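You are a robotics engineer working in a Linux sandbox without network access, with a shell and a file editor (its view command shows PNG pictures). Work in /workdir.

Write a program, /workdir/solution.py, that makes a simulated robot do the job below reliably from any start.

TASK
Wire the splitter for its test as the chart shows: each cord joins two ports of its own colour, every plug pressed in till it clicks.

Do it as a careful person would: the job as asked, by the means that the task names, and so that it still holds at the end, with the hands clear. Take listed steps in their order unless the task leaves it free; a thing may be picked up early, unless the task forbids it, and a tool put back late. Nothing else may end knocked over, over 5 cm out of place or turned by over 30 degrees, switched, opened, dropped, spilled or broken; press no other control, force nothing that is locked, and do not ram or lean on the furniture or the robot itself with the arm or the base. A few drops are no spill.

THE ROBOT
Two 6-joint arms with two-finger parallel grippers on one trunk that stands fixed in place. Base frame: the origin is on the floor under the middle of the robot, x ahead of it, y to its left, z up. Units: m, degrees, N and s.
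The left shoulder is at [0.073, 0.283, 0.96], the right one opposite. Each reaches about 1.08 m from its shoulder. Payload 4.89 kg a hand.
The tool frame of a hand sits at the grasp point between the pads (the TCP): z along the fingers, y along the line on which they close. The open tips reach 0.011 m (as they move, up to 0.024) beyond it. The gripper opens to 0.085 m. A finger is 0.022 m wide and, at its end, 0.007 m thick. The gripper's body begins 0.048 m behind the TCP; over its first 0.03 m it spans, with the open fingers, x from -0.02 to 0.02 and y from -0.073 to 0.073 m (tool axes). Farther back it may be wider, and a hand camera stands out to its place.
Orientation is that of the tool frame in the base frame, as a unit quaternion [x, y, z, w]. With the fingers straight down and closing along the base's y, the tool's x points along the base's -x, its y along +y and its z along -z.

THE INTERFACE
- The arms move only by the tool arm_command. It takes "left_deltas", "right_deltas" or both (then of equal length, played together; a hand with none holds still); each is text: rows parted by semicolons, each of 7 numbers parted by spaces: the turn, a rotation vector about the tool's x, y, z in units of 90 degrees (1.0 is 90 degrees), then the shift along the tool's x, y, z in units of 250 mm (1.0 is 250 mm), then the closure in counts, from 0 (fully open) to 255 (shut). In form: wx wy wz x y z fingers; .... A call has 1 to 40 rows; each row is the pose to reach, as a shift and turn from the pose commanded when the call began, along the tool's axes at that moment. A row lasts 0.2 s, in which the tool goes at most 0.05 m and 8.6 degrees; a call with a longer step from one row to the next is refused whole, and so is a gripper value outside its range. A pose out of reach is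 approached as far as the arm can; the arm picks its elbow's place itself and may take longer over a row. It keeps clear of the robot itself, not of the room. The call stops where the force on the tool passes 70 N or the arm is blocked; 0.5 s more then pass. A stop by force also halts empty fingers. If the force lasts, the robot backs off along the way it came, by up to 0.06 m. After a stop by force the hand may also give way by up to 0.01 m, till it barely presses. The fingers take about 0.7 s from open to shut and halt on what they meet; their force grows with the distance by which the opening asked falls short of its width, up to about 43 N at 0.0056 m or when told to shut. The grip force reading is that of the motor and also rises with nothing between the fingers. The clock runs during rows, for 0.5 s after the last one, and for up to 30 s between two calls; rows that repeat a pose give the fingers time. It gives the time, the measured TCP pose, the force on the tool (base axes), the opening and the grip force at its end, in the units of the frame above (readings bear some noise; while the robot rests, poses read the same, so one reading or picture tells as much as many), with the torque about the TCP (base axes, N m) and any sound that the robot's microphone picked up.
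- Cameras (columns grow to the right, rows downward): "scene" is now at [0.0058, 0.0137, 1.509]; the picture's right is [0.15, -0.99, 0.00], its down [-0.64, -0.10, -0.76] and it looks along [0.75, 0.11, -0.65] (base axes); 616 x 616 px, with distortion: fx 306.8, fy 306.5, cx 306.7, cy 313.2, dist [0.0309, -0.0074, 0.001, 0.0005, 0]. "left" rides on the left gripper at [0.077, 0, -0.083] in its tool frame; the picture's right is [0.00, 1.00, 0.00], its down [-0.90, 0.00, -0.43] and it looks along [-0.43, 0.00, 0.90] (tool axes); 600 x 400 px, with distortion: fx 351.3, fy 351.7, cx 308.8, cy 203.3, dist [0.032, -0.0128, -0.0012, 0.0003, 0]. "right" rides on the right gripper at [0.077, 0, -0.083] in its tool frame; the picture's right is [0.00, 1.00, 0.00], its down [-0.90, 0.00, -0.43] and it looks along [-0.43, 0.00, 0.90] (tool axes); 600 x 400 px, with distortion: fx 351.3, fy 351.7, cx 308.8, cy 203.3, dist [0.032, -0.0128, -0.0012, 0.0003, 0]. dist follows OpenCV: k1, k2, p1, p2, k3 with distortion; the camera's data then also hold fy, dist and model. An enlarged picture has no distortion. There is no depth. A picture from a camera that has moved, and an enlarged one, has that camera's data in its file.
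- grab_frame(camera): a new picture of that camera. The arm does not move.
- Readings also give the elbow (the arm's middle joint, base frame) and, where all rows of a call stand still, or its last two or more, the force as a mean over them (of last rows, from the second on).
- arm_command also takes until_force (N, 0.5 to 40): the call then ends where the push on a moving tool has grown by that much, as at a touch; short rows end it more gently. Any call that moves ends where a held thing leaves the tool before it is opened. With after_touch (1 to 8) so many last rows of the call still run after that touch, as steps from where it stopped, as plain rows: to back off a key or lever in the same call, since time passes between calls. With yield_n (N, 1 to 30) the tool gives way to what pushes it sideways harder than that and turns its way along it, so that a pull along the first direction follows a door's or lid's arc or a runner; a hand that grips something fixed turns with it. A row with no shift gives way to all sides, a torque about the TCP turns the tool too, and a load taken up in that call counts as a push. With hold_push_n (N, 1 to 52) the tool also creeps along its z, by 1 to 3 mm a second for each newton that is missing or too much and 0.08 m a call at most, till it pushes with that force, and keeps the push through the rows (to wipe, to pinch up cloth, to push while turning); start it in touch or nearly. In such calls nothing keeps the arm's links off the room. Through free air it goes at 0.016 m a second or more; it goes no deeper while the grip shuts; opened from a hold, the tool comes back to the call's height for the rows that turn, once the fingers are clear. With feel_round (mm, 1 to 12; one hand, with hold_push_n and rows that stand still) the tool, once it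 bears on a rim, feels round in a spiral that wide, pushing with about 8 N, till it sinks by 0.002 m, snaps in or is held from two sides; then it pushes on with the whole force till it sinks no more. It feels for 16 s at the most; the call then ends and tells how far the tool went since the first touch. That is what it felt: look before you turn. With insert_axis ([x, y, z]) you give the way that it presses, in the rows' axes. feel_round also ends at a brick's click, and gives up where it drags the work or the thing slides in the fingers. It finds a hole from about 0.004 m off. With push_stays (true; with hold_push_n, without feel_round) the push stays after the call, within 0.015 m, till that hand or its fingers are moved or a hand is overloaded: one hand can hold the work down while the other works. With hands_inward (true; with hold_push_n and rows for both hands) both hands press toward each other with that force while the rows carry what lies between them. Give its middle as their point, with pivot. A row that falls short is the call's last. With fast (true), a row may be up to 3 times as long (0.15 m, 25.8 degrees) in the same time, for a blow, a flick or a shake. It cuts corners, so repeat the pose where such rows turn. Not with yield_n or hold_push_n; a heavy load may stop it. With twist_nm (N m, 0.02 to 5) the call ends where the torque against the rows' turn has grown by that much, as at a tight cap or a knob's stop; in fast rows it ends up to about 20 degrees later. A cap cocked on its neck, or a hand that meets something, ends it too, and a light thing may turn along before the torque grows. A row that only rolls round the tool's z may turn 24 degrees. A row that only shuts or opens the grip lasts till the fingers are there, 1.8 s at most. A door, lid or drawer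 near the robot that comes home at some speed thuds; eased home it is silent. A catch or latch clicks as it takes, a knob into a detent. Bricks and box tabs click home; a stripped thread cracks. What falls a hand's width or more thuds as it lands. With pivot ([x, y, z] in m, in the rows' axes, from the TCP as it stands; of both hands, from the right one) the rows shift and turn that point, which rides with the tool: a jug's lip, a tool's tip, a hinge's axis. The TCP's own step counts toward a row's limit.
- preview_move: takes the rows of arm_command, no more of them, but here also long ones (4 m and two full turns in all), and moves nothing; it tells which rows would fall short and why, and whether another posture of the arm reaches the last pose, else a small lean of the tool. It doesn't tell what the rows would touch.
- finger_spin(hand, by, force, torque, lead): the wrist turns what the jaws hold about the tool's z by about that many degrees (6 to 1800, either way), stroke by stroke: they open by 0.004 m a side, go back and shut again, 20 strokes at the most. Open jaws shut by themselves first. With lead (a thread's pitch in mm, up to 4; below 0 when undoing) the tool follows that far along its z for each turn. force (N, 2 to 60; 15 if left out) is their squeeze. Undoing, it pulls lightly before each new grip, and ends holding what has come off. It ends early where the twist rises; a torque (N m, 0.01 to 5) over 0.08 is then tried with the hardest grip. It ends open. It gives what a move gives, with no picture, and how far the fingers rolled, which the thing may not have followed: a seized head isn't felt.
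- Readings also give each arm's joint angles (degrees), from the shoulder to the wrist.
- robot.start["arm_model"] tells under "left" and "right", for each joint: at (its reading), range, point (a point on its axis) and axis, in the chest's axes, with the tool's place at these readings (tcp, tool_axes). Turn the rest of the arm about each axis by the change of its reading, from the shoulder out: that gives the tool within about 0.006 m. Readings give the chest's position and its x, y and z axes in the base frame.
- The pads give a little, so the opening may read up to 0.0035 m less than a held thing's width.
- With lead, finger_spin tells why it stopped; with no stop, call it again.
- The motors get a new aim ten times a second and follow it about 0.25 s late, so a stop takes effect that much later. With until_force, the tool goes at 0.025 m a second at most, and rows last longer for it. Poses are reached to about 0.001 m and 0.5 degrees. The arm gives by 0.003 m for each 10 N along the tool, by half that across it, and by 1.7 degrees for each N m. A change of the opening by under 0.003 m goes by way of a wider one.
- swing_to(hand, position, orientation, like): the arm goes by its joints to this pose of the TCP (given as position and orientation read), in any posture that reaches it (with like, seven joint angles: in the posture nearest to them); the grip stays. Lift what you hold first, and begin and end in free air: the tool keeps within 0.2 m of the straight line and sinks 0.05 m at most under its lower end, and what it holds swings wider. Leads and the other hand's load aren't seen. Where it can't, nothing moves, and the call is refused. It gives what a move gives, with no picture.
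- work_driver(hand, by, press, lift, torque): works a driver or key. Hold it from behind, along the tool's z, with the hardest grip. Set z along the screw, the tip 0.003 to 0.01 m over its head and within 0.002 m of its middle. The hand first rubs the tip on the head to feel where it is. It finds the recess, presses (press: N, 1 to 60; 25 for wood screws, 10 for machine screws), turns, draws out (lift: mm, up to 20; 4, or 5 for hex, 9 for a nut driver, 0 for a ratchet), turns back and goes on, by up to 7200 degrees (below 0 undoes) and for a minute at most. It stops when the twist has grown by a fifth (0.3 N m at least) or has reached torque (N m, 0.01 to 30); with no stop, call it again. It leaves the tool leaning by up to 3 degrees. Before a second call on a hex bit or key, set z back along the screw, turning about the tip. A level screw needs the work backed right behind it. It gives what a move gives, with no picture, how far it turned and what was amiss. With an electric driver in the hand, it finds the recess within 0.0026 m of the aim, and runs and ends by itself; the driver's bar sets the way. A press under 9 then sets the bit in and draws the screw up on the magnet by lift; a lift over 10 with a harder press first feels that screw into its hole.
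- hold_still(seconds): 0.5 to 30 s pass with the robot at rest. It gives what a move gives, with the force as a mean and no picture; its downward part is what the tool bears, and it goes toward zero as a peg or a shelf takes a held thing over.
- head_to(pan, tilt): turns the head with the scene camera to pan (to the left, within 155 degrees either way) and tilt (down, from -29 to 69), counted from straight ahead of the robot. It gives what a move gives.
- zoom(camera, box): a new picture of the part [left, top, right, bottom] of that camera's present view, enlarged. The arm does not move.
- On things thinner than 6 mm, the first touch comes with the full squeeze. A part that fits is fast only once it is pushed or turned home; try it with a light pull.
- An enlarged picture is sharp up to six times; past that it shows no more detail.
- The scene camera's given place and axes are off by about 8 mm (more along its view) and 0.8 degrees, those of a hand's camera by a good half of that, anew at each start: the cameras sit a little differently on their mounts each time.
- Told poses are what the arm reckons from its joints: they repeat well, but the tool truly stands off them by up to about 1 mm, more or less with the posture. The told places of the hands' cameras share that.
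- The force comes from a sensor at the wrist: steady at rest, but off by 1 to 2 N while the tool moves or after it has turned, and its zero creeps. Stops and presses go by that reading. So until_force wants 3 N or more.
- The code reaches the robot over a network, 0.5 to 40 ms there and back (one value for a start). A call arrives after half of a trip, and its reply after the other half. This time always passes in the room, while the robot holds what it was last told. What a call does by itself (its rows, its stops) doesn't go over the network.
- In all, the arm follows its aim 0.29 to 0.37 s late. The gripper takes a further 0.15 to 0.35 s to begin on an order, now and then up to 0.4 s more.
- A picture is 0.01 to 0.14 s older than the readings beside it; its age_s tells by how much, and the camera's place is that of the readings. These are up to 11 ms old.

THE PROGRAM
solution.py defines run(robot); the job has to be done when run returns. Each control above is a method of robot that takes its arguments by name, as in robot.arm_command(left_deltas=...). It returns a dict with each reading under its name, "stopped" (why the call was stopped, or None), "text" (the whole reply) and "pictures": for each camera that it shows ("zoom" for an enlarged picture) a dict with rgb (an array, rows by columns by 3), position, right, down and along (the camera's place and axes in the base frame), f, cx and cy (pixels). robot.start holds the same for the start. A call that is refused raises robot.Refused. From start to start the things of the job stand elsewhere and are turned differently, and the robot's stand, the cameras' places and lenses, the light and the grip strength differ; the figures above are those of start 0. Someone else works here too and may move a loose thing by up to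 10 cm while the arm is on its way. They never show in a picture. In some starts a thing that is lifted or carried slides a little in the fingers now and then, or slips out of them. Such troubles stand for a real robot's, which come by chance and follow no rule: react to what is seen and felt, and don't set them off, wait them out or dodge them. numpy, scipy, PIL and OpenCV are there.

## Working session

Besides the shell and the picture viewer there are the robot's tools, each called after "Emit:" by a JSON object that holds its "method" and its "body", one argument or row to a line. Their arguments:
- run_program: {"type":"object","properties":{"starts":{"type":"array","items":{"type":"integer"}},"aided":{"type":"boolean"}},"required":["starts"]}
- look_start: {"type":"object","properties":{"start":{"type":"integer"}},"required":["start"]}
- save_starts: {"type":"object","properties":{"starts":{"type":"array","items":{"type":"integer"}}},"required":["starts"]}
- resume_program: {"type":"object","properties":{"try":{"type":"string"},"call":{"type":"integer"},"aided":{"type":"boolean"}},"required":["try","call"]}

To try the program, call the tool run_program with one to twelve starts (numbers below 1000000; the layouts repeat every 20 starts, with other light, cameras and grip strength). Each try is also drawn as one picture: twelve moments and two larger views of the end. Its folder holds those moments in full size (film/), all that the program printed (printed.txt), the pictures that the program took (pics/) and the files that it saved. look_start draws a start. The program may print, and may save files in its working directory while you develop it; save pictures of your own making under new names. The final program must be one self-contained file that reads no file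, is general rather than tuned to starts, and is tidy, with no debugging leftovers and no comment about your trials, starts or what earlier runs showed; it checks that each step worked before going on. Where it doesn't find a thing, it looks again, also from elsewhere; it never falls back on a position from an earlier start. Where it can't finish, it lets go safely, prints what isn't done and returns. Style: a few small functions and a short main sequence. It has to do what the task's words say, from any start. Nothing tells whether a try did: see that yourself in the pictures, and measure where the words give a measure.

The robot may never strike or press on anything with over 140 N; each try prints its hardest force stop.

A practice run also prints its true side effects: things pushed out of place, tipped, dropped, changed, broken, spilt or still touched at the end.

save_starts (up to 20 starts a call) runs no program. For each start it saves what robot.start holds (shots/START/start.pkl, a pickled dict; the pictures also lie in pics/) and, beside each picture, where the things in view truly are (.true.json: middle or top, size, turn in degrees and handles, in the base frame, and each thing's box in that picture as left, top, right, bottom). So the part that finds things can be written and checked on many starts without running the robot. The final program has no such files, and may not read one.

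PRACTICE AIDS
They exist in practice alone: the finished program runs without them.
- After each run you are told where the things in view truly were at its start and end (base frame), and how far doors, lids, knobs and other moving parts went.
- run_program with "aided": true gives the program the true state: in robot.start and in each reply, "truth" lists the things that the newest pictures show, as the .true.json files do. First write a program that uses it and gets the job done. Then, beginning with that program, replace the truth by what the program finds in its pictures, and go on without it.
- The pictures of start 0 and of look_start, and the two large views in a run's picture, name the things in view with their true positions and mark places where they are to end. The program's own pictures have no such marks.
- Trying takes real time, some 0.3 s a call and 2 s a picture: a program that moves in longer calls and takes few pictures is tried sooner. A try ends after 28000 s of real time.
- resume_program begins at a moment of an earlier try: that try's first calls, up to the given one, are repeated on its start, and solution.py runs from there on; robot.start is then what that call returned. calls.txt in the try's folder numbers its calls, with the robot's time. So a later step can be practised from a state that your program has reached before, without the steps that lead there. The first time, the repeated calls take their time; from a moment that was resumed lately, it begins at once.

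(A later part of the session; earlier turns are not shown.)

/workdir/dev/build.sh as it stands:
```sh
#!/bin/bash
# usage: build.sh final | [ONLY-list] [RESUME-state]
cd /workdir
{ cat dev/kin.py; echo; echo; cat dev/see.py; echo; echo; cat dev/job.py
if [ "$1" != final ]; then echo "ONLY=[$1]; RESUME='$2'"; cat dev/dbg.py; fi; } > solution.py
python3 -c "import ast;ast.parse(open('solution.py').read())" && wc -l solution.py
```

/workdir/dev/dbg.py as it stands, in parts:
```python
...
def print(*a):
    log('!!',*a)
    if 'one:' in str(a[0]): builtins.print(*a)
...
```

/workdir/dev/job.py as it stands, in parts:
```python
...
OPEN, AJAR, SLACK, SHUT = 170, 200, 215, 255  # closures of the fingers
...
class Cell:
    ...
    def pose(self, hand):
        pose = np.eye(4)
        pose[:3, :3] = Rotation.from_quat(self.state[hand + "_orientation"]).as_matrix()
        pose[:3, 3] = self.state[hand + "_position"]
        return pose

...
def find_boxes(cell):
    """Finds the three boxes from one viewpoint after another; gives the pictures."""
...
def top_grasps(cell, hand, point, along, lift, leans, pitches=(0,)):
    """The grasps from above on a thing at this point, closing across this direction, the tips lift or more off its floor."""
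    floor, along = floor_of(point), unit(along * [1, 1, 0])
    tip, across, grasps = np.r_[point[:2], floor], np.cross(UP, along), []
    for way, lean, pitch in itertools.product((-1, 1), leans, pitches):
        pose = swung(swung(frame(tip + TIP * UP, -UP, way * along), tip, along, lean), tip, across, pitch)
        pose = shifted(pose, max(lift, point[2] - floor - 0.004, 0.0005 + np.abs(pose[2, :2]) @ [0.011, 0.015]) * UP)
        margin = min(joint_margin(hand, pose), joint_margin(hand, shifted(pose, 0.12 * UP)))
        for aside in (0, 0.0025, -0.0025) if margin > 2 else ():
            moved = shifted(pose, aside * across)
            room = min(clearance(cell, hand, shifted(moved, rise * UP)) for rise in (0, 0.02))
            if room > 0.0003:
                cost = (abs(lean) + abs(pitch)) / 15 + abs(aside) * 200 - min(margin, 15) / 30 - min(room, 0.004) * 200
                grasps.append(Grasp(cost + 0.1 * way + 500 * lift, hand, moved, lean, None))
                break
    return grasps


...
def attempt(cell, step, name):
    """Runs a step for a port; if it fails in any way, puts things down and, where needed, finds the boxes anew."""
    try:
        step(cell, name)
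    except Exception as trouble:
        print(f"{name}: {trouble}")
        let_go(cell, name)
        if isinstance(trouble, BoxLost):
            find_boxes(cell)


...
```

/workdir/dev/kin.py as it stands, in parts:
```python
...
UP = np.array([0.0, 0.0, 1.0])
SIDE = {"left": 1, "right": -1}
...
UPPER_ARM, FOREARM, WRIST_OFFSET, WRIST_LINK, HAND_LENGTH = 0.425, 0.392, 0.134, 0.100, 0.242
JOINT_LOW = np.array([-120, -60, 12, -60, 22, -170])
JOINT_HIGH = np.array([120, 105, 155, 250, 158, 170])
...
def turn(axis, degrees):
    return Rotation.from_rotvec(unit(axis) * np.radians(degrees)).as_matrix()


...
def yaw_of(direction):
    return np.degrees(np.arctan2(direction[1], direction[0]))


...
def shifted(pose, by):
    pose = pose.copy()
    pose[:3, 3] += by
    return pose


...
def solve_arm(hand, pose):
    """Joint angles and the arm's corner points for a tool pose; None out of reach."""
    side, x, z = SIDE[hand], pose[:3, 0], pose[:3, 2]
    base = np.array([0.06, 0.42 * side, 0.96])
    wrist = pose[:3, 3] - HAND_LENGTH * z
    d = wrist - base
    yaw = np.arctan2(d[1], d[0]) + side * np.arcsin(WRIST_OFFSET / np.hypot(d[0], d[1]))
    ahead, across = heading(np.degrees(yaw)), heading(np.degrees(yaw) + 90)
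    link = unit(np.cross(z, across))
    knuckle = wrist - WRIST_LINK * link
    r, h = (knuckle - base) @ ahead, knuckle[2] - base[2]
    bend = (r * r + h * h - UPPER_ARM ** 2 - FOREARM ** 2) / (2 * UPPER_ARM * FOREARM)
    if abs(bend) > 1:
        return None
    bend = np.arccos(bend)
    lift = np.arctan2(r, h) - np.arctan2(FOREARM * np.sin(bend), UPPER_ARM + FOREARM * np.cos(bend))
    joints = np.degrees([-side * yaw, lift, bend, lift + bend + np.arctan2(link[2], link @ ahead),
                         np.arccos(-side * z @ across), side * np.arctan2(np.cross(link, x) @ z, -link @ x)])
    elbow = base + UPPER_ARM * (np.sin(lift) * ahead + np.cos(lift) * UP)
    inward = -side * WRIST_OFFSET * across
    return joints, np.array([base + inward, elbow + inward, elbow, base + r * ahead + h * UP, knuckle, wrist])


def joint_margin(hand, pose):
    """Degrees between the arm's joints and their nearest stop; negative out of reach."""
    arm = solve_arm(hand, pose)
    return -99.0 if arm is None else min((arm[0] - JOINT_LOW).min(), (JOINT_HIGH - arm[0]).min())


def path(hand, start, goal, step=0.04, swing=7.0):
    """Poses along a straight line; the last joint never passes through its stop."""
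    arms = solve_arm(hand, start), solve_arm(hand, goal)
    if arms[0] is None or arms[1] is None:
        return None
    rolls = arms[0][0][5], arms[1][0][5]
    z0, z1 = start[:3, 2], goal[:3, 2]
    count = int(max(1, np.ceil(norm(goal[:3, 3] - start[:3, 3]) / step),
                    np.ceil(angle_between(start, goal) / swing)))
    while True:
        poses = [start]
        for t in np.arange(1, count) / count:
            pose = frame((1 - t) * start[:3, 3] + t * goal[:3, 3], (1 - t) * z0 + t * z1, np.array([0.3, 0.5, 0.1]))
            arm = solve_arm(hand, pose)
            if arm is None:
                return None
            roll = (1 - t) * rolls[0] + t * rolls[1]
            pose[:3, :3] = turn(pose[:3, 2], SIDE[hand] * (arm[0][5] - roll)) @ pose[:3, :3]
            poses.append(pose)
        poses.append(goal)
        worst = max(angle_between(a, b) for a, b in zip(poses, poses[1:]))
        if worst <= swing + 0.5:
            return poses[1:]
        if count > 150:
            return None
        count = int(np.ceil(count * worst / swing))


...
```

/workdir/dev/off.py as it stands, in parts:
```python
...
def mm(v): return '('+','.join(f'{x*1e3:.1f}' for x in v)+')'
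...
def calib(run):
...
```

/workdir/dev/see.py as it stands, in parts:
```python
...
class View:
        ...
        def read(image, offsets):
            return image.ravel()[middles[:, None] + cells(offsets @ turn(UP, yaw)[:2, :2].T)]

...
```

View /workdir/runs/029_start107/film.png

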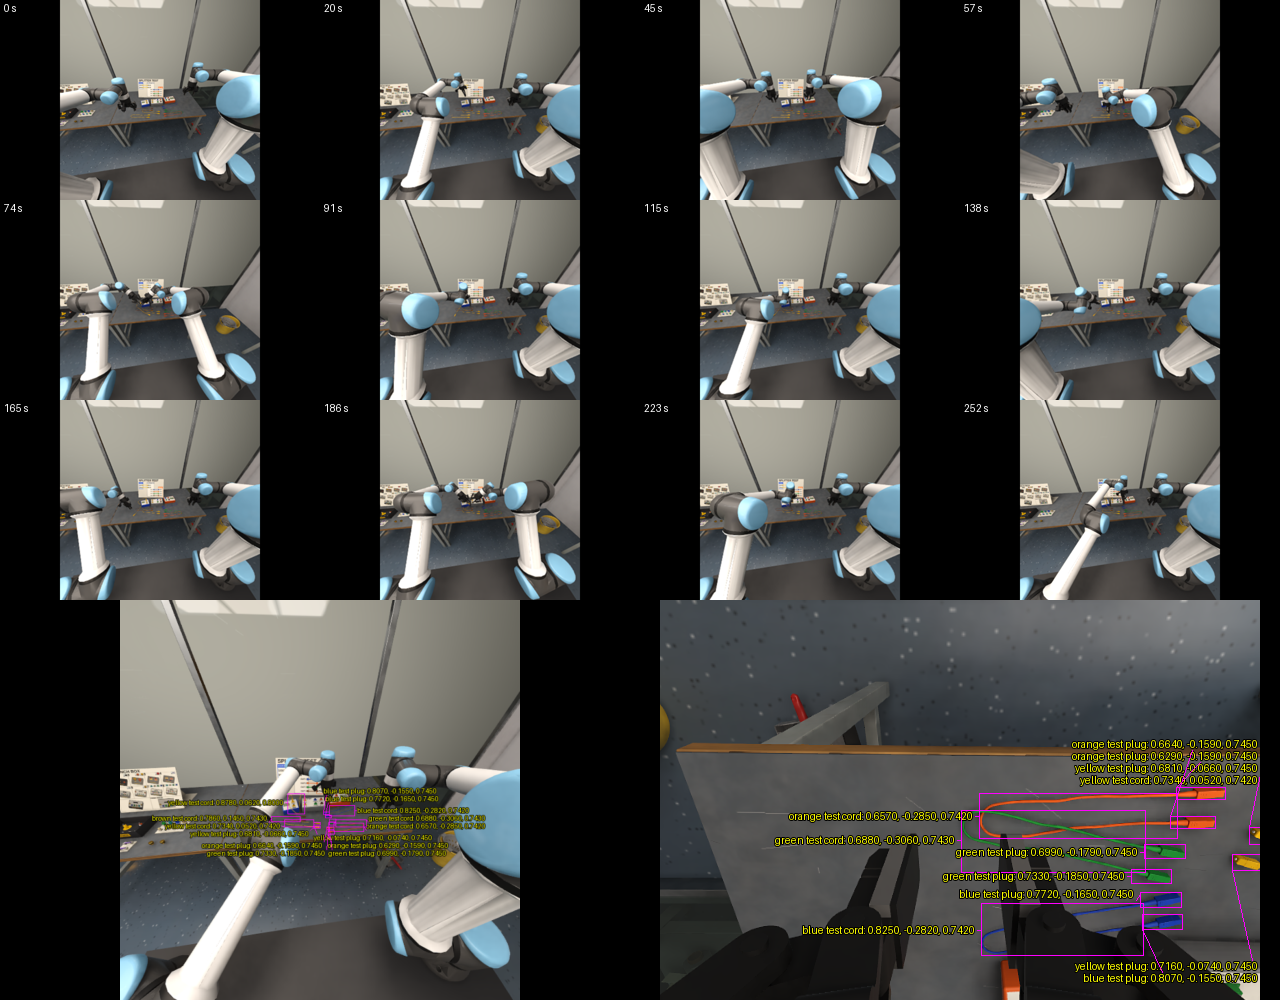

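```bash
cd /workdir && python3 - <<'EOF'
k=open('dev/kin.py').read()
def rep(old,new):
    global k
    assert k.count(old)==1,old
    k=k.replace(old,new)
rep('''"""Joint angles and the arm's corner points for a tool pose; None out of reach."""''','''"""Joint angles and the arm's corner points for a tool pose. Out of reach, the elbow's angle is negative."""''')
rep('''    bend = (r * r + h * h - UPPER_ARM ** 2 - FOREARM ** 2) / (2 * UPPER_ARM * FOREARM)
    if abs(bend) > 1:
        return None
    bend = np.arccos(bend)
''','''    stretch = (r * r + h * h - UPPER_ARM ** 2 - FOREARM ** 2) / (2 * UPPER_ARM * FOREARM)
    bend = np.arccos(np.clip(stretch, -1, 1))
''')
rep("joints = np.degrees([-side * yaw, lift, bend, lift + bend","joints = np.degrees([-side * yaw, lift, bend - max(stretch - 1, 0), lift + bend")
rep('''    arm = solve_arm(hand, pose)
    return -99.0 if arm is None else min((arm[0] - JOINT_LOW).min(), (JOINT_HIGH - arm[0]).min())
''','''    joints = solve_arm(hand, pose)[0]
    return min((joints - JOINT_LOW).min(), (JOINT_HIGH - joints).min())
''')
rep('''    """Poses along a straight line; the last joint never passes through its stop."""
    arms = solve_arm(hand, start), solve_arm(hand, goal)
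    if arms[0] is None or arms[1] is None:
        return None
    rolls = arms[0][0][5], arms[1][0][5]
''','''    """Poses along a straight line, or None if the goal is out of reach. The last joint never passes through its stop."""
    first, last = solve_arm(hand, start)[0], solve_arm(hand, goal)[0]
    if last[2] < JOINT_LOW[2] / 2:
        return None
''')
rep('''            arm = solve_arm(hand, pose)
            if arm is None:
                return None
            roll = (1 - t) * rolls[0] + t * rolls[1]
            pose[:3, :3] = turn(pose[:3, 2], SIDE[hand] * (arm[0][5] - roll)) @ pose[:3, :3]
''','''            roll = (1 - t) * first[5] + t * last[5]
            pose[:3, :3] = turn(pose[:3, 2], SIDE[hand] * (solve_arm(hand, pose)[0][5] - roll)) @ pose[:3, :3]
''')
open('dev/kin.py','w').write(k)
k=open('dev/job.py').read()
rep("joint_margin(hand, shifted(pose, 0.12 * UP)))","joint_margin(hand, shifted(pose, 0.15 * UP)))")
open('dev/job.py','w').write(k)
EOF
grep -n "solve_arm" dev/job.py dev/dry.py | cut -c1-170; cat dev/dry.py | head -70
cat > /tmp/mk.py <<'EOF'
exec(open('/workdir/dev/off.py').read())
import shutil
c=calib('029_start107'); print({b:mm(T[:3,3])+f'{yaw_of(T[:3,0]):.1f}' for b,T in c['boxes'].items()})
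st=dict(c,closure=dict.fromkeys(SIDE,AJAR),held={},trail=None,awkward=[],seated={'1310','IN A'},heard=set())
pickle.dump(st,open('/workdir/runs/029_start107/state_151.pkl','wb'))
EOF
python3 /tmp/mk.py
```

```text
dev/job.py:532:                twist = abs(solve_arm(hand, pose)[0][5] - solve_arm(hand, start)[0][5])
dev/job.py:616:    now = solve_arm(giver, cell.pose(giver))[0]
dev/job.py:617:    goal = solve_arm(taker, parked(taker) if end == NOSE else port_pose(cell.boxes, name) @ hold)[0]
dev/job.py:631:                travel = np.abs(solve_arm(giver, giving)[0] - now).sum() + np.abs(solve_arm(taker, taking)[0] - goal).sum()
exec(open('/workdir/dev/off.py').read())
import collections
rng=np.random.default_rng(int(sys.argv[1])); N=int(sys.argv[2])
ROWS=[0]; FAR=[]
def play(self,routes,**o):
    for h,r in routes.items():
        if 'until_force' not in o and 'feel_round' not in o:
            cl=min(clearance(self,h,p) for p in r)
            if cl<0.001 and cl<clearance(self,h,self.pose(h))-0.002: BAD.append(f'clear {cl*1e3:.0f} in '+sys._getframe(2).f_code.co_name)
        if min(joint_margin(h,p) for p in r)<-1: BAD.append('joint in '+sys._getframe(2).f_code.co_name)
        if h in self.held and OTHER_END[name] in self.seated:
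            FAR.append(max(norm(apply(p@self.held[h],BOOT*UP)-apply(seat_of(self,OTHER_END[name]),BOOT*UP)) for p in r))
        put(self,h,r[-1])
    ROWS[0]+=max(map(len,routes.values()))+2.5; self.heard.add('snap')
Cell.play=play
def fingers(self,hand,closure):
    self.closure[hand]=closure
    if closure!=SHUT: self.held.pop(hand,None); return .018
    P=self.plug(OTHER[hand]) if OTHER[hand] in self.held else TRUE[0]
    return NARROW if abs(self.pose(hand)[:3,1]@P[:3,0])>.64 else WIDE
Cell.fingers=fingers
Cell.view=lambda *a:None
study_plug=lambda c,h,col,p,v:TRUE[0]
clutter=lambda *a:0
v0=View(pickle.load(open('/workdir/shots/3/start.pkl','rb'))['pictures']['scene'],grey=table_grey(pickle.load(open('/workdir/shots/3/start.pkl','rb'))['pictures']['scene']))
Cell.head_view=lambda *a:v0
measure_hold=lambda c,h,col,**k:c.plug(h)
aim=lambda *a:True
Cell.close_up=lambda *a:None
cords_at=lambda *a:rng.random()*.05
_lc=lift_clear
def lift_clear(c,h,seat):
    _lc(c,h,seat); INFO.append('lift'+mm(c.pose(h)[:3,3]))
    if c.pose(h)[2,3]<1.0: BAD.append('lowlift')
track_box=lambda *a:True
check_seat=lambda *a:None
def relocate(*a): raise Trouble('reloc')
_ph=plan_handover
def plan_handover(c,g,hold,end,name):
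    r=_ph(c,g,hold,end,name); P=r[1]; INFO.append(f'{"N" if end==NOSE else "R"} z{P[2,3]:.2f} rise{np.degrees(np.arcsin(P[2,2])):.0f} down{-P[2,0]:.2f}'); return r
res=collections.Counter()
for k in range(N):
    c=fake(f'015_start{rng.integers(4)}',16); BAD=[]; INFO=[]; ROWS[0]=0
    dy=rng.uniform(-.05,.05); c.boxes={b:shifted(T,[0,dy,0]) for b,T in c.boxes.items()}
    order=list(itertools.chain(*CHART)); i=rng.integers(12); name=order[i]; c.seated=set(order[:i])
    c.places={n:port_pose(c.boxes,n)[:3,3] for n in c.seated}
    while True:
        m=np.array([rng.uniform(.63,.81),rng.uniform(-.17,.17) if i%2==0 else rng.uniform(-.32,.32),.745])
        if i%2==0 or norm(m-c.places[OTHER_END[name]])<.33: break
    yaw=rng.uniform(-180,180) if i%2 else rng.choice([-90,90])+rng.uniform(-30,30)
    plug=frame(m-.018*heading(yaw),heading(yaw),np.cross(UP,heading(yaw))); roll=rng.uniform(0,180) if i%2 else 0
    TRUE=[swung(plug,plug[:3,3],plug[:3,2],roll)]; c.awkward=[]; c.held={}
    plugs_for=lambda c,n:[plug]
    for h in SIDE: put(c,h,lookouts(SIDE[h])[0])
    t=time.time()
    try: connect(c,name); out='ok'
    except Trouble as e: out=str(e)
    if i%2==0: INFO.append(mm(c.trail[:2]) if out=='ok' else '')
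    res[out]+=1
    if out!='ok' or BAD or len(sys.argv)>3: print(name,m[:2].round(2),f'yaw{yaw:.0f} roll{roll:.0f}',out,set(BAD) or '',INFO,f'{ROWS[0]*.2:.0f}s cpu{time.time()-t:.1f}')
print(res)
print('max cord stretch',np.round(sorted(FAR)[-5:],3))
{'splitter': '(892.4,-68.6,801.6)-1.2', 'meter': '(924.7,-266.5,801.6)4.8', 'source': '(884.2,105.5,801.6)10.3'}
```

Emit:
{"method": "save_starts", "body": {
  "starts": [107]
}}

```text
shots/107: start.pkl, pics/000_scene.true.json, pics/000_right.true.json, pics/000_left.true.json
```

```bash
cd /workdir && cp shots/107/start.pkl runs/029_start107/first.pkl && dev/build.sh "1" /workdir/runs/029_start107/state_151.pkl && timeout 500 python3 dev/dry.py 5 40 2>&1 | tail -12 | cut -c1-200
```

```text
1716 solution.py
Counter({'ok': 40})
max cord stretch [0.332 0.332 0.332 0.332 0.345]
```

Emit:
{"method": "resume_program", "body": {
  "try": "029_start107",
  "call": 151
}}

```text
start 107: the program ran to its end; ended at 446 s after 111 calls; force stops 0; side effects: none; picture: runs/031_start107/film.png
truly, at the start (base frame, m): yellow test cord middle [0.67, 0.189, 0.742]; yellow test plug middle [0.634, 0.067, 0.745], turned 82.0 degrees; yellow test plug middle [0.669, 0.062, 0.745], turned 74.0 degrees; yellow test cord middle [0.734, 0.052, 0.742]; yellow test plug middle [0.681, -0.066, 0.745], turned 72.0 degrees; yellow test plug middle [0.716, -0.074, 0.745], turned 81.0 degrees; blue test cord middle [0.825, -0.282, 0.742]; blue test plug middle [0.772, -0.165, 0.745], turned 107.0 degrees; blue test plug middle [0.807, -0.155, 0.745], turned 99.0 degrees; orange test cord middle [0.657, -0.285, 0.742]; orange test plug middle [0.629, -0.159, 0.745], turned 97.0 degrees; orange test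 plug middle [0.664, -0.159, 0.745], turned 127.0 degrees; green test cord middle [0.688, -0.306, 0.743]; green test plug middle [0.699, -0.179, 0.745], turned -171.0 degrees; green test plug middle [0.733, -0.185, 0.745], turned 145.0 degrees; brown test cord middle [0.786, 0.145, 0.743]
truly, at the end (base frame, m): yellow test cord middle [0.878, 0.062, 0.8]; yellow test plug middle [0.91, 0.086, 0.813], turned -80.0 degrees; yellow test plug middle [0.916, -0.005, 0.813], turned -91.0 degrees; yellow test cord middle [0.734, 0.052, 0.742]; yellow test plug middle [0.681, -0.066, 0.745], turned 72.0 degrees; yellow test plug middle [0.716, -0.074, 0.745], turned 82.0 degrees; blue test cord middle [0.9, -0.161, 0.813]; blue test plug middle [0.942, -0.209, 0.813], turned -85.0 degrees; blue test plug middle [0.914, -0.083, 0.813], turned -91.0 degrees; orange test cord middle [0.657, -0.285, 0.742]; orange test plug middle [0.629, -0.159, 0.745], turned 97.0 degrees; orange test plug middle [0.664, -0.159, 0.745], turned 127.0 degrees; green test cord middle [0.688, -0.306, 0.743]; green test plug middle [0.699, -0.179, 0.745], turned -171.0 degrees; green test plug middle [0.733, -0.185, 0.745], turned 145.0 degrees; brown test cord middle [0.786, 0.145, 0.743]
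Not done: no plug is seated in IN B, OUT 2, OUT 3, OUT 4, CH 2, CH 3, CH 4, 1550.
```

```bash
cd /workdir; grep -E '=====|!!|\*|plugs|grasp' runs/031_start107/log.txt | cut -c1-150; for s in 103 118 104 116; do echo $s; cat runs/029_start$s/printed.txt; done
```

```text
[151 252s] ===== CH 1 real 228
[157 258s]  plugs 3 ['(769.7,-159.8,745.0)-72', '(804.2,-152.3,745.0)-72']
[157 258s]  grasp left 8 5.38 (761.0,-143.7,766.4) z[ 0.13  0.04 -0.99]
[197 331s] ===== OUT 1 real 342
[200 334s]  plugs 15 ['(761.9,-114.2,745.0)-54']
[200 334s]  grasp left 0 4.85 (751.3,-99.7,766.5) z[ 0.  0. -1.]
[211 355s]  *rear l
[260 441s] !! only some rows
[261 446s] !! Not done: no plug is seated in IN B, OUT 2, OUT 3, OUT 4, CH 2, CH 3, CH 4, 1550.
103
OUT 2: the orange plug can't be grasped where it lies
IN B: the yellow plug didn't get into IN B
IN B: the yellow plug can't be grasped where it lies
Done: all twelve plugs are seated.
118
IN B: the yellow plug sits too deep in the right hand
Done: all twelve plugs are seated.
104
OUT 2: the left hand has no way to its goal
Done: all twelve plugs are seated.
116
CH 3: the green plug can't be grasped where it lies
CH 3: the green plug can't be grasped where it lies
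1550: the yellow plug can't be grasped where it lies
1550: the yellow plug isn't where it was seen
Done: all twelve plugs are seated.
```

```bash
cd /workdir && python3 - <<'EOF'
k=open('dev/job.py').read()
old='''        if isinstance(trouble, BoxLost):
            find_boxes(cell)
'''
new='''        if isinstance(trouble, BoxLost):
            attempt(cell, lambda *_: find_boxes(cell), name)
'''
assert old in k
open('dev/job.py','w').write(k.replace(old,new))
EOF
dev/build.sh final; for m in kin see job; do cp dev/$m.py dev/${m}_v10.py; done; cp solution.py dev/solution_v10.py; grep -nE "pickle|open\(|imwrite|truth|ONLY|RESUME" solution.py; python3 -c "import solution; print('ok')"
```

```text
1555 solution.py
ok
```

Emit:
{"method": "run_program", "body": {
  "starts": [122,123,124,125,127,129,130,133,134,135,137,139]
}}

```text
start 122: the program ran to its end; ended at 1113 s after 653 calls; force stops 0; side effects: none; picture: runs/032_start122/film.png
truly, at the start (base frame, m): yellow test cord middle [0.597, 0.269, 0.739]; yellow test plug middle [0.648, 0.152, 0.745], turned -141.0 degrees; yellow test plug middle [0.678, 0.171, 0.745], turned -169.0 degrees; yellow test cord middle [0.709, 0.147, 0.742]; yellow test plug middle [0.661, 0.028, 0.745], turned 75.0 degrees; yellow test plug middle [0.696, 0.019, 0.745], turned 77.0 degrees; blue test cord middle [0.773, -0.248, 0.743]; blue test plug middle [0.775, -0.12, 0.745], turned -101.0 degrees; blue test plug middle [0.811, -0.125, 0.745], turned -101.0 degrees; orange test cord middle [0.777, -0.122, 0.742]; orange test plug middle [0.744, 0.002, 0.745], turned 94.0 degrees; orange test plug middle [0.779, 0.006, 0.745], turned 92.0 degrees; green test cord middle [0.709, -0.251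, 0.742]; green test plug middle [0.706, -0.112, 0.745], turned 94.0 degrees; green test plug middle [0.739, -0.139, 0.745], turned -82.0 degrees; brown test cord middle [0.769, 0.24, 0.742]
truly, at the end (base frame, m): yellow test cord middle [0.828, 0.148, 0.8]; yellow test plug middle [0.881, 0.179, 0.813], turned -82.0 degrees; yellow test plug middle [0.869, 0.099, 0.813], turned 90.0 degrees; yellow test cord middle [0.87, 0.176, 0.805]; yellow test plug middle [0.928, 0.186, 0.813], turned -82.0 degrees; yellow test plug middle [0.917, 0.099, 0.813], turned 90.0 degrees; blue test cord middle [0.878, -0.054, 0.806]; blue test plug middle [0.917, 0.021, 0.813], turned 90.0 degrees; blue test plug middle [0.929, -0.1, 0.813], turned -85.0 degrees; orange test cord middle [0.891, -0.088, 0.808]; orange test plug middle [0.933, -0.146, 0.813], turned -85.0 degrees; orange test plug middle [0.917, -0.025, 0.813], turned -90.0 degrees; green test cord middle [0.871, -0.071, 0.817]; green test plug middle [0.881, -0.104, 0.813], turned -85.0 degrees; green test plug middle [0.869, 0.021, 0.813], turned -90.0 degrees; brown test cord middle [0.872, -0.039, 0.815]
CH 1: the blue plug can't be grasped where it lies
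Done: all twelve plugs are seated.

start 123: the program ran to its end; ended at 1331 s after 757 calls; force stops 0; side effects: none; picture: runs/032_start123/film.png
truly, at the start (base frame, m): yellow test cord middle [0.73, 0.124, 0.742]; yellow test plug middle [0.739, 0.007, 0.745], turned 71.0 degrees; yellow test plug middle [0.774, 0.002, 0.745], turned 90.0 degrees; yellow test cord middle [0.617, 0.145, 0.742]; yellow test plug middle [0.662, 0.025, 0.745], turned 174.0 degrees; yellow test plug middle [0.693, 0.042, 0.745], turned -170.0 degrees; blue test cord middle [0.801, -0.22, 0.742]; blue test plug middle [0.766, -0.096, 0.745], turned 98.0 degrees; blue test plug middle [0.802, -0.091, 0.745], turned 91.0 degrees; orange test cord middle [0.659, -0.182, 0.742]; orange test plug middle [0.636, -0.056, 0.745], turned 93.0 degrees; orange test plug middle [0.672, -0.055, 0.745], turned 85.0 degrees; green test cord middle [0.712, -0.236, 0.742]; green test plug middle [0.702, -0.109, 0.745], turned 87.0 degrees; green test plug middle [0.738, -0.111, 0.745], turned 80.0 degrees; brown test cord middle [0.777, 0.259, 0.742]
truly, at the end (base frame, m): yellow test cord middle [0.867, 0.157, 0.8]; yellow test plug middle [0.917, 0.179, 0.813], turned -102.0 degrees; yellow test plug middle [0.917, 0.099, 0.813], turned 90.0 degrees; yellow test cord middle [0.821, 0.154, 0.799]; yellow test plug middle [0.87, 0.189, 0.813], turned -102.0 degrees; yellow test plug middle [0.869, 0.099, 0.813], turned 90.0 degrees; blue test cord middle [0.872, -0.067, 0.802]; blue test plug middle [0.937, -0.114, 0.814], turned -102.0 degrees; blue test plug middle [0.917, 0.021, 0.813], turned 90.0 degrees; orange test cord middle [0.87, -0.122, 0.807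]; orange test plug middle [0.927, -0.159, 0.813], turned -102.0 degrees; orange test plug middle [0.917, -0.025, 0.813], turned 90.0 degrees; green test cord middle [0.861, -0.079, 0.807]; green test plug middle [0.869, 0.021, 0.813], turned 90.0 degrees; green test plug middle [0.89, -0.103, 0.813], turned -102.0 degrees; brown test cord middle [0.848, -0.049, 0.801]
IN A: the yellow plug can't be grasped where it lies
OUT 2: the orange plug can't be grasped where it lies
Done: all twelve plugs are seated.

start 124: the program ran to its end; ended at 1180 s after 669 calls; force stops 0; side effects: none; picture: runs/032_start124/film.png
truly, at the start (base frame, m): yellow test cord middle [0.687, 0.107, 0.744]; yellow test plug middle [0.622, -0.001, 0.745], turned -43.0 degrees; yellow test plug middle [0.657, -0.018, 0.745], turned 26.0 degrees; yellow test cord middle [0.695, 0.178, 0.744]; yellow test plug middle [0.686, 0.052, 0.749], turned -78.0 degrees; yellow test plug middle [0.736, 0.054, 0.747], turned -164.0 degrees; blue test cord middle [0.79, -0.315, 0.743]; blue test plug middle [0.779, -0.188, 0.745], turned -93.0 degrees; blue test plug middle [0.814, -0.189, 0.745], turned 88.0 degrees; orange test cord middle [0.694, -0.356, 0.742]; orange test plug middle [0.632, -0.244, 0.745], turned 112.0 degrees; orange test plug middle [0.666, -0.231, 0.745], turned 104.0 degrees; green test cord middle [0.731, -0.239, 0.742]; green test plug middle [0.65, -0.14, 0.745], turned 121.0 degrees; green test plug middle [0.681, -0.121, 0.745], turned 118.0 degrees; brown test cord middle [0.71, 0.068, 0.742]
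truly, at the end (base frame, m): yellow test cord middle [0.868, 0.013, 0.813]; yellow test plug middle [0.869, -0.001, 0.813], turned 90.0 degrees; yellow test plug middle [0.856, 0.074, 0.813], turned 93.0 degrees; yellow test cord middle [0.868, 0.078, 0.811]; yellow test plug middle [0.917, -0.001, 0.813], turned 90.0 degrees; yellow test plug middle [0.904, 0.077, 0.813], turned -87.0 degrees; blue test cord middle [0.917, -0.152, 0.813]; blue test plug middle [0.961, -0.202, 0.813], turned -91.0 degrees; blue test plug middle [0.917, -0.079, 0.813], turned -90.0 degrees; orange test cord middle [0.901, -0.225, 0.804]; orange test plug middle [0.917, -0.125, 0.813], turned 90.0 degrees; orange test plug middle [0.96, -0.248, 0.813], turned -91.0 degrees; green test cord middle [0.885, -0.086, 0.824]; green test plug middle [0.869, -0.079, 0.813], turned -90.0 degrees; green test plug middle [0.913, -0.201, 0.813], turned -91.0 degrees; brown test cord middle [0.896, -0.116, 0.819]
1310: the yellow plug isn't where it was seen
Done: all twelve plugs are seated.

start 125: the program ran to its end; ended at 1297 s after 749 calls; force stops 0; side effects: none; picture: runs/032_start125/film.png
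truly, at the start (base frame, m): yellow test cord middle [0.692, 0.156, 0.743]; yellow test plug middle [0.63, 0.043, 0.745], turned 105.0 degrees; yellow test plug middle [0.664, 0.031, 0.745], turned 110.0 degrees; yellow test cord middle [0.72, 0.209, 0.744]; yellow test plug middle [0.706, 0.087, 0.745], turned -90.0 degrees; yellow test plug middle [0.742, 0.078, 0.745], turned 176.0 degrees; blue test cord middle [0.78, -0.23, 0.742]; blue test plug middle [0.771, -0.102, 0.745], turned 87.0 degrees; blue test plug middle [0.807, -0.104, 0.745], turned 79.0 degrees; orange test cord middle [0.593, -0.23, 0.738]; orange test plug middle [0.638, -0.111, 0.745], turned -55.0 degrees; orange test plug middle [0.669, -0.128, 0.745], turned -113.0 degrees; green test cord middle [0.668, -0.164, 0.742]; green test plug middle [0.654, -0.037, 0.745], turned 108.0 degrees; green test plug middle [0.69, -0.038, 0.745], turned 83.0 degrees; brown test cord middle [0.814, 0.107, 0.742]
truly, at the end (base frame, m): yellow test cord middle [0.884, 0.086, 0.823]; yellow test plug middle [0.856, 0.182, 0.813], turned 94.0 degrees; yellow test plug middle [0.871, 0.094, 0.813], turned -87.0 degrees; yellow test cord middle [0.853, 0.176, 0.807]; yellow test plug middle [0.904, 0.185, 0.813], turned -86.0 degrees; blue test cord middle [0.864, -0.065, 0.802]; blue test plug middle [0.917, -0.109, 0.813], turned -90.0 degrees; orange test cord middle [0.878, -0.102, 0.805]; orange test plug middle [0.917, -0.155, 0.813], turned -90.0 degrees; green test cord middle [0.845, -0.093, 0.806]; green test plug middle [0.869, -0.109, 0.813], turned -90.0 degrees; green test plug middle [0.876, 0.016, 0.813], turned -87.0 degrees; brown test cord middle [0.835, -0.079, 0.798]; brown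 test plug middle [0.879, -0.029, 0.813], turned 94.0 degrees; laser source middle [0.88, 0.207, 0.764], turned -86.0 degrees
OUT 1: the blue plug can't be grasped where it lies
CH 2: the orange plug can't be grasped where it lies
CH 2: the orange plug can't be grasped where it lies
Done: all twelve plugs are seated.

start 127: the program ran to its end; ended at 1194 s after 694 calls; force stops 0; side effects: none; picture: runs/032_start127/film.png
truly, at the start (base frame, m): yellow test cord middle [0.67, 0.189, 0.742]; yellow test plug middle [0.634, 0.067, 0.745], turned 82.0 degrees; yellow test plug middle [0.669, 0.062, 0.745], turned 74.0 degrees; yellow test cord middle [0.734, 0.052, 0.742]; yellow test plug middle [0.681, -0.066, 0.745], turned 72.0 degrees; yellow test plug middle [0.716, -0.074, 0.745], turned 81.0 degrees; blue test cord middle [0.825, -0.282, 0.742]; blue test plug middle [0.772, -0.165, 0.745], turned 107.0 degrees; blue test plug middle [0.807, -0.155, 0.745], turned 99.0 degrees; orange test cord middle [0.657, -0.285, 0.742]; orange test plug middle [0.629, -0.159, 0.745], turned 97.0 degrees; orange test plug middle [0.664, -0.159, 0.745], turned 127.0 degrees; green test cord middle [0.688, -0.306, 0.743]; green test plug middle [0.699, -0.179, 0.745], turned -171.0 degrees; green test plug middle [0.733, -0.185, 0.745], turned 145.0 degrees; brown test cord middle [0.786, 0.145, 0.743]
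truly, at the end (base frame, m): yellow test cord middle [0.872, 0.061, 0.797]; yellow test plug middle [0.91, 0.087, 0.813], turned -80.0 degrees; yellow test plug middle [0.916, -0.005, 0.813], turned -91.0 degrees; yellow test cord middle [0.816, 0.051, 0.798]; yellow test plug middle [0.863, 0.078, 0.813], turned -80.0 degrees; yellow test plug middle [0.868, -0.004, 0.813], turned 89.0 degrees; blue test cord middle [0.902, -0.166, 0.814]; blue test plug middle [0.942, -0.209, 0.813], turned -85.0 degrees; blue test plug middle [0.914, -0.083, 0.813], turned -91.0 degrees; orange test cord middle [0.88, -0.228, 0.803]; orange test plug middle [0.946, -0.255, 0.813], turned -85.0 degrees; orange test plug middle [0.913, -0.129, 0.813], turned 89.0 degrees; green test cord middle [0.852, -0.166, 0.809]; green test plug middle [0.894, -0.213, 0.813], turned -85.0 degrees; green test plug middle [0.866, -0.082, 0.813], turned -91.0 degrees; brown test cord middle [0.849, -0.176, 0.8]
OUT 2: the orange plug can't be grasped where it lies
Done: all twelve plugs are seated.

start 129: the program ran to its end; ended at 1073 s after 640 calls; force stops 0; side effects: none; picture: runs/032_start129/film.png
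truly, at the start (base frame, m): yellow test cord middle [0.708, 0.171, 0.743]; yellow test plug middle [0.634, 0.065, 0.745], turned 15.0 degrees; yellow test plug middle [0.666, 0.052, 0.745], turned -94.0 degrees; yellow test cord middle [0.736, 0.177, 0.743]; yellow test plug middle [0.709, 0.052, 0.745], turned 125.0 degrees; yellow test plug middle [0.744, 0.049, 0.745], turned 60.0 degrees; blue test cord middle [0.799, -0.141, 0.742]; blue test plug middle [0.782, -0.014, 0.745], turned 131.0 degrees; blue test plug middle [0.817, -0.014, 0.745], turned 87.0 degrees; orange test cord middle [0.62, -0.268, 0.742]; orange test plug middle [0.632, -0.14, 0.745], turned 72.0 degrees; orange test plug middle [0.667, -0.149, 0.745], turned 68.0 degrees; green test cord middle [0.76, -0.146, 0.743]; green test plug middle [0.686, -0.056, 0.745], turned 17.0 degrees; green test plug middle [0.708, -0.019, 0.745], turned 118.0 degrees; brown test cord middle [0.791, 0.189, 0.742]
truly, at the end (base frame, m): yellow test cord middle [0.821, 0.134, 0.802]; yellow test plug middle [0.85, 0.183, 0.813], turned -92.0 degrees; yellow test plug middle [0.867, 0.094, 0.813], turned 91.0 degrees; yellow test cord middle [0.862, 0.144, 0.805]; yellow test plug middle [0.915, 0.095, 0.813], turned -89.0 degrees; yellow test plug middle [0.898, 0.182, 0.813], turned -92.0 degrees; blue test cord middle [0.856, -0.071, 0.799]; blue test plug middle [0.916, 0.017, 0.813], turned 91.0 degrees; orange test cord middle [0.874, -0.108, 0.8]; orange test plug middle [0.917, -0.029, 0.813], turned 91.0 degrees; green test cord middle [0.833, -0.065, 0.799]; green test plug middle [0.868, 0.016, 0.813], turned 90.0 degrees; brown test cord middle [0.845, -0.08, 0.796]; brown test plug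 middle [0.869, -0.03, 0.813], turned -89.0 degrees; laser source middle [0.877, 0.206, 0.764], turned -92.0 degrees
Done: all twelve plugs are seated.

start 130: the program ran to its end; ended at 1656 s after 974 calls; force stops 0; side effects: none; picture: runs/032_start130/film.png
truly, at the start (base frame, m): yellow test cord middle [0.62, 0.1, 0.742]; yellow test plug middle [0.616, -0.028, 0.745], turned 97.0 degrees; yellow test plug middle [0.651, -0.024, 0.745], turned 89.0 degrees; yellow test cord middle [0.76, 0.119, 0.743]; yellow test plug middle [0.695, 0.009, 0.745], turned 53.0 degrees; yellow test plug middle [0.729, -0.005, 0.745], turned 98.0 degrees; blue test cord middle [0.869, -0.279, 0.742]; blue test plug middle [0.779, -0.188, 0.745], turned 129.0 degrees; blue test plug middle [0.807, -0.166, 0.745], turned 125.0 degrees; orange test cord middle [0.607, -0.217, 0.742]; orange test plug middle [0.619, -0.09, 0.745], turned 29.0 degrees; orange test plug middle [0.654, -0.098, 0.745], turned 18.0 degrees; green test cord middle [0.756, -0.155, 0.742]; green test plug middle [0.772, -0.035, 0.745], turned 92.0 degrees; green test plug middle [0.808, -0.035, 0.745], turned 84.0 degrees; brown test cord middle [0.787, 0.163, 0.743]
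truly, at the end (base frame, m): yellow test cord middle [0.877, 0.099, 0.808]; yellow test plug middle [0.899, 0.13, 0.813], turned -89.0 degrees; yellow test cord middle [0.852, 0.035, 0.819]; yellow test plug middle [0.869, 0.05, 0.813], turned 90.0 degrees; yellow test plug middle [0.851, 0.13, 0.813], turned -89.0 degrees; blue test cord middle [0.897, -0.078, 0.808]; blue test plug middle [0.926, -0.145, 0.813], turned -103.0 degrees; blue test plug middle [0.917, -0.028, 0.813], turned -90.0 degrees; orange test cord middle [0.866, -0.157, 0.806]; orange test plug middle [0.917, -0.074, 0.813], turned 90.0 degrees; green test cord middle [0.842, -0.062, 0.803]; green test plug middle [0.869, -0.028, 0.813], turned 90.0 degrees; green test plug middle [0.879, -0.134, 0.813], turned -103.0 degrees; brown test cord middle [0.838, -0.081, 0.815]; brown test plug middle [0.869, -0.179, 0.813], turned -103.0 degrees; brown test plug middle [0.869, -0.074, 0.813], turned 90.0 degrees
CH 1: the blue plug can't be grasped where it lies
CH 1: the blue plug can't be grasped where it lies
CH 3: the green plug can't be grasped where it lies
CH 3: the green plug can't be grasped where it lies
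CH 3: the green plug can't be grasped where it lies
1550: the yellow plug can't be grasped where it lies
IN B: the yellow plug sits too deep in the right hand
IN B: stopped in row 1 (right hand): the held thing left the tool; the commanded pose is now the measured one
IN B: the yellow plug sits too deep in the right hand
IN B: the yellow plug isn't where it was seen
Done: all twelve plugs are seated.

start 133: the program ran to its end; ended at 1167 s after 685 calls; force stops 0; side effects: none; picture: runs/032_start133/film.png
truly, at the start (base frame, m): yellow test cord middle [0.718, 0.034, 0.742]; yellow test plug middle [0.725, -0.093, 0.745], turned 96.0 degrees; yellow test plug middle [0.76, -0.086, 0.745], turned 102.0 degrees; yellow test cord middle [0.678, 0.11, 0.743]; yellow test plug middle [0.661, -0.017, 0.745], turned 103.0 degrees; yellow test plug middle [0.694, -0.017, 0.745], turned -88.0 degrees; blue test cord middle [0.82, -0.304, 0.742]; blue test plug middle [0.772, -0.185, 0.745], turned 105.0 degrees; blue test plug middle [0.807, -0.176, 0.745], turned 97.0 degrees; orange test cord middle [0.645, -0.275, 0.742]; orange test plug middle [0.637, -0.147, 0.745], turned 86.0 degrees; orange test plug middle [0.673, -0.15, 0.745], turned 78.0 degrees; green test cord middle [0.714, -0.354, 0.742]; green test plug middle [0.698, -0.227, 0.745], turned 90.0 degrees; green test plug middle [0.734, -0.227, 0.745], turned 83.0 degrees; brown test cord middle [0.798, 0.106, 0.742]
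truly, at the end (base frame, m): yellow test cord middle [0.847, 0.033, 0.799]; yellow test plug middle [0.869, -0.001, 0.813], turned 90.0 degrees; yellow test plug middle [0.863, 0.073, 0.813], turned -89.0 degrees; yellow test cord middle [0.875, 0.058, 0.797]; yellow test plug middle [0.911, 0.074, 0.813], turned -89.0 degrees; blue test cord middle [0.89, -0.152, 0.808]; blue test plug middle [0.917, -0.079, 0.813], turned -90.0 degrees; orange test cord middle [0.89, -0.241, 0.813]; orange test plug middle [0.917, -0.125, 0.813], turned 90.0 degrees; green test cord middle [0.853, -0.194, 0.806]; green test plug middle [0.869, -0.079, 0.813], turned 90.0 degrees; brown test cord middle [0.863, -0.156, 0.81]; brown test plug middle [0.869, -0.125, 0.814], turned -90.0 degrees
OUT 3: the green plug can't be grasped where it lies
Done: all twelve plugs are seated.

start 134: the program ran to its end; ended at 1314 s after 742 calls; force stops 0; side effects: none; picture: runs/032_start134/film.png
truly, at the start (base frame, m): yellow test cord middle [0.584, 0.069, 0.734]; yellow test plug middle [0.629, -0.05, 0.745], turned -75.0 degrees; yellow test plug middle [0.66, -0.032, 0.745], turned -146.0 degrees; yellow test cord middle [0.704, 0.195, 0.742]; yellow test plug middle [0.702, 0.067, 0.745], turned 98.0 degrees; yellow test plug middle [0.738, 0.072, 0.745], turned 90.0 degrees; blue test cord middle [0.741, -0.24, 0.742]; blue test plug middle [0.773, -0.117, 0.745], turned -137.0 degrees; blue test plug middle [0.807, -0.13, 0.745], turned 60.0 degrees; orange test cord middle [0.715, -0.164, 0.742]; orange test plug middle [0.717, -0.032, 0.745], turned 45.0 degrees; orange test plug middle [0.751, -0.045, 0.745], turned -83.0 degrees; green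 test cord middle [0.739, -0.325, 0.743]; green test plug middle [0.751, -0.199, 0.745], turned 44.0 degrees; green test plug middle [0.786, -0.205, 0.745], turned 84.0 degrees; brown test cord middle [0.796, 0.096, 0.742]
truly, at the end (base frame, m): yellow test cord middle [0.849, 0.075, 0.797]; yellow test plug middle [0.877, 0.145, 0.813], turned 79.0 degrees; yellow test plug middle [0.869, 0.049, 0.813], turned -90.0 degrees; yellow test cord middle [0.889, 0.123, 0.798]; yellow test plug middle [0.924, 0.136, 0.813], turned -101.0 degrees; yellow test plug middle [0.917, 0.049, 0.813], turned -90.0 degrees; blue test cord middle [0.892, -0.089, 0.806]; blue test plug middle [0.922, -0.16, 0.813], turned -85.0 degrees; blue test plug middle [0.917, -0.029, 0.813], turned -90.0 degrees; orange test cord middle [0.907, -0.129, 0.812]; orange test plug middle [0.926, -0.206, 0.813], turned -85.0 degrees; orange test plug middle [0.917, -0.075, 0.813], turned -90.0 degrees; green test cord middle [0.845, -0.089, 0.802]; green test plug middle [0.874, -0.164, 0.813], turned -85.0 degrees; green test plug middle [0.869, -0.029, 0.813], turned -90.0 degrees; brown test cord middle [0.844, -0.125, 0.798]
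CH 3: the green plug can't be grasped where it lies
CH 3: something is in the way of the left hand
OUT 3: the green plug can't be grasped where it lies
Done: all twelve plugs are seated.

start 135: the program ran to its end; ended at 1490 s after 857 calls; force stops 0; side effects: none; picture: runs/032_start135/film.png
truly, at the start (base frame, m): yellow test cord middle [0.679, 0.301, 0.743]; yellow test plug middle [0.634, 0.18, 0.745], turned 88.0 degrees; yellow test plug middle [0.671, 0.174, 0.745], turned 99.0 degrees; yellow test cord middle [0.657, 0.354, 0.743]; yellow test plug middle [0.7, 0.24, 0.746], turned -52.0 degrees; yellow test plug middle [0.744, 0.253, 0.745], turned 135.0 degrees; blue test cord middle [0.797, -0.027, 0.742]; blue test plug middle [0.77, 0.098, 0.745], turned 95.0 degrees; blue test plug middle [0.806, 0.1, 0.745], turned 87.0 degrees; orange test cord middle [0.586, -0.087, 0.736]; orange test plug middle [0.625, 0.034, 0.745], turned -57.0 degrees; orange test plug middle [0.658, 0.018, 0.745], turned -21.0 degrees; green test cord middle [0.594, -0.023, 0.738]; green test plug middle [0.638, 0.098, 0.745], turned -53.0 degrees; green test plug middle [0.669, 0.08, 0.745], turned -11.0 degrees; brown test cord middle [0.774, 0.309, 0.742]
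truly, at the end (base frame, m): yellow test cord middle [0.897, 0.261, 0.81]; yellow test plug middle [0.93, 0.295, 0.813], turned -90.0 degrees; yellow test plug middle [0.911, 0.209, 0.813], turned -89.0 degrees; yellow test cord middle [0.874, 0.251, 0.835]; yellow test plug middle [0.882, 0.294, 0.813], turned -90.0 degrees; yellow test plug middle [0.863, 0.208, 0.813], turned 91.0 degrees; blue test cord middle [0.894, 0.038, 0.809]; orange test cord middle [0.883, -0.024, 0.81]; orange test plug middle [0.936, -0.051, 0.813], turned -87.0 degrees; green test cord middle [0.838, 0.042, 0.797]; green test plug middle [0.885, -0.007, 0.813], turned -87.0 degrees; brown test cord middle [0.893, 0.054, 0.826]; brown test plug middle [0.888, -0.053, 0.813], turned -87.0 degrees; brown test plug middle [0.865, 0.084, 0.813], turned -89.0 degrees; laser source middle [0.908, 0.319, 0.764], turned -90.0 degrees
CH 2: the orange plug can't be grasped where it lies
CH 3: the green plug can't be grasped where it lies
CH 3: the green plug can't be grasped where it lies
CH 3: the green plug can't be grasped where it lies
1550: the yellow plug can't be grasped where it lies
1550: the yellow plug can't be grasped where it lies
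1550: the yellow plug can't be grasped where it lies
Done: all twelve plugs are seated.

start 137: the program ran to its end; ended at 1289 s after 767 calls; force stops 0; side effects: none; picture: runs/032_start137/film.png
truly, at the start (base frame, m): yellow test cord middle [0.671, 0.196, 0.742]; yellow test plug middle [0.619, 0.079, 0.745], turned 74.0 degrees; yellow test plug middle [0.653, 0.069, 0.745], turned 88.0 degrees; yellow test cord middle [0.759, 0.129, 0.742]; yellow test plug middle [0.733, 0.003, 0.745], turned 33.0 degrees; yellow test plug middle [0.769, 0.001, 0.745], turned 15.0 degrees; blue test cord middle [0.747, -0.197, 0.743]; blue test plug middle [0.771, -0.071, 0.745], turned -106.0 degrees; blue test plug middle [0.805, -0.083, 0.745], turned 82.0 degrees; orange test cord middle [0.632, -0.225, 0.742]; orange test plug middle [0.621, -0.097, 0.745], turned 88.0 degrees; orange test plug middle [0.657, -0.099, 0.745], turned 80.0 degrees; green test cord middle [0.734, -0.197, 0.743]; green test plug middle [0.7, -0.074, 0.745], turned 132.0 degrees; green test plug middle [0.736, -0.069, 0.745], turned -142.0 degrees; brown test cord middle [0.729, 0.211, 0.743]
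truly, at the end (base frame, m): yellow test cord middle [0.828, 0.181, 0.801]; yellow test plug middle [0.869, 0.099, 0.813], turned 90.0 degrees; yellow test plug middle [0.857, 0.191, 0.813], turned -101.0 degrees; yellow test cord middle [0.858, 0.141, 0.803]; yellow test plug middle [0.904, 0.181, 0.813], turned -101.0 degrees; yellow test plug middle [0.917, 0.099, 0.813], turned 90.0 degrees; blue test cord middle [0.876, -0.052, 0.807]; blue test plug middle [0.917, -0.1, 0.813], turned -87.0 degrees; blue test plug middle [0.917, 0.021, 0.813], turned -90.0 degrees; orange test cord middle [0.885, -0.065, 0.813]; orange test plug middle [0.917, -0.025, 0.813], turned -90.0 degrees; orange test plug middle [0.92, -0.146, 0.813], turned -87.0 degrees; green test cord middle [0.818, -0.061, 0.799]; green test plug middle [0.869, -0.103, 0.813], turned -87.0 degrees; green test plug middle [0.869, 0.021, 0.813], turned 90.0 degrees; brown test cord middle [0.812, -0.072, 0.799]
IN A: the yellow plug can't be grasped where it lies
OUT 2: the orange plug can't be grasped where it lies
Done: all twelve plugs are seated.

start 139: the program ran to its end; ended at 1201 s after 690 calls; force stops 0; side effects: none; picture: runs/032_start139/film.png
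truly, at the start (base frame, m): yellow test cord middle [0.754, 0.082, 0.744]; yellow test plug middle [0.742, -0.045, 0.745], turned -126.0 degrees; yellow test plug middle [0.777, -0.044, 0.745], turned -168.0 degrees; yellow test cord middle [0.725, 0.074, 0.742]; yellow test plug middle [0.662, -0.037, 0.745], turned 133.0 degrees; yellow test plug middle [0.696, -0.05, 0.745], turned 114.0 degrees; blue test cord middle [0.792, -0.289, 0.742]; blue test plug middle [0.785, -0.161, 0.745], turned 86.0 degrees; blue test plug middle [0.821, -0.164, 0.745], turned 78.0 degrees; orange test cord middle [0.598, -0.238, 0.74]; orange test plug middle [0.634, -0.115, 0.745], turned -123.0 degrees; orange test plug middle [0.667, -0.13, 0.745], turned -15.0 degrees; green test cord middle [0.714, -0.258, 0.742]; green test plug middle [0.701, -0.13, 0.745], turned 89.0 degrees; green test plug middle [0.737, -0.132, 0.745], turned 81.0 degrees; brown test cord middle [0.791, 0.177, 0.742]
truly, at the end (base frame, m): yellow test cord middle [0.875, 0.088, 0.809]; yellow test plug middle [0.917, 0.139, 0.813], turned -86.0 degrees; yellow test plug middle [0.921, 0.048, 0.813], turned 92.0 degrees; yellow test cord middle [0.839, 0.082, 0.794]; yellow test plug middle [0.869, 0.136, 0.813], turned -86.0 degrees; yellow test plug middle [0.873, 0.047, 0.813], turned -88.0 degrees; blue test cord middle [0.871, -0.122, 0.805]; blue test plug middle [0.93, -0.151, 0.813], turned -88.0 degrees; blue test plug middle [0.923, -0.03, 0.813], turned 92.0 degrees; orange test cord middle [0.918, -0.125, 0.814]; orange test plug middle [0.925, -0.076, 0.813], turned -88.0 degrees; green test cord middle [0.843, -0.127, 0.803]; green test plug middle [0.875, -0.031, 0.813],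 turned 91.0 degrees; green test plug middle [0.882, -0.152, 0.813], turned -88.0 degrees; brown test cord middle [0.865, -0.124, 0.8]; brown test plug middle [0.884, -0.198, 0.813], turned -88.0 degrees
OUT 3: the green plug can't be grasped where it lies
Done: all twelve plugs are seated.
```

```bash
cd /workdir; cat > dev/ends.py <<'EOF'
import sys,glob,cv2,numpy as np
rows=[]
for d in sorted(glob.glob(f'/workdir/runs/{sys.argv[1]}_start*'))[int(sys.argv[2]):int(sys.argv[3])]:
    fs=sorted(glob.glob(d+'/pics/*.png'),key=lambda f:int(f.split('/')[-1].split('_')[0]))
    z=[f for p,f in zip(fs,fs[1:]) if 'zoom' in f and 'zoom' in p][-12:]
    ims=[cv2.resize(cv2.imread(f)[:,170:430],(130,200),interpolation=cv2.INTER_AREA) for f in z]
    cv2.putText(ims[0],d.split('start')[1],(2,16),0,.6,(255,0,255),2); rows.append(np.hstack(ims))
cv2.imwrite(sys.argv[4],np.vstack(rows))
EOF
python3 dev/ends.py 032 0 6 /tmp/m.png; python3 dev/ends.py 032 6 12 /tmp/m2.png; ls runs/032_start130/film
```

```text
00_0s.png
01_62s.png
02_113s.png
03_156s.png
04_254s.png
05_394s.png
06_607s.png
07_792s.png
08_977s.png
09_1146s.png
10_1413s.png
11_1656s.png
```

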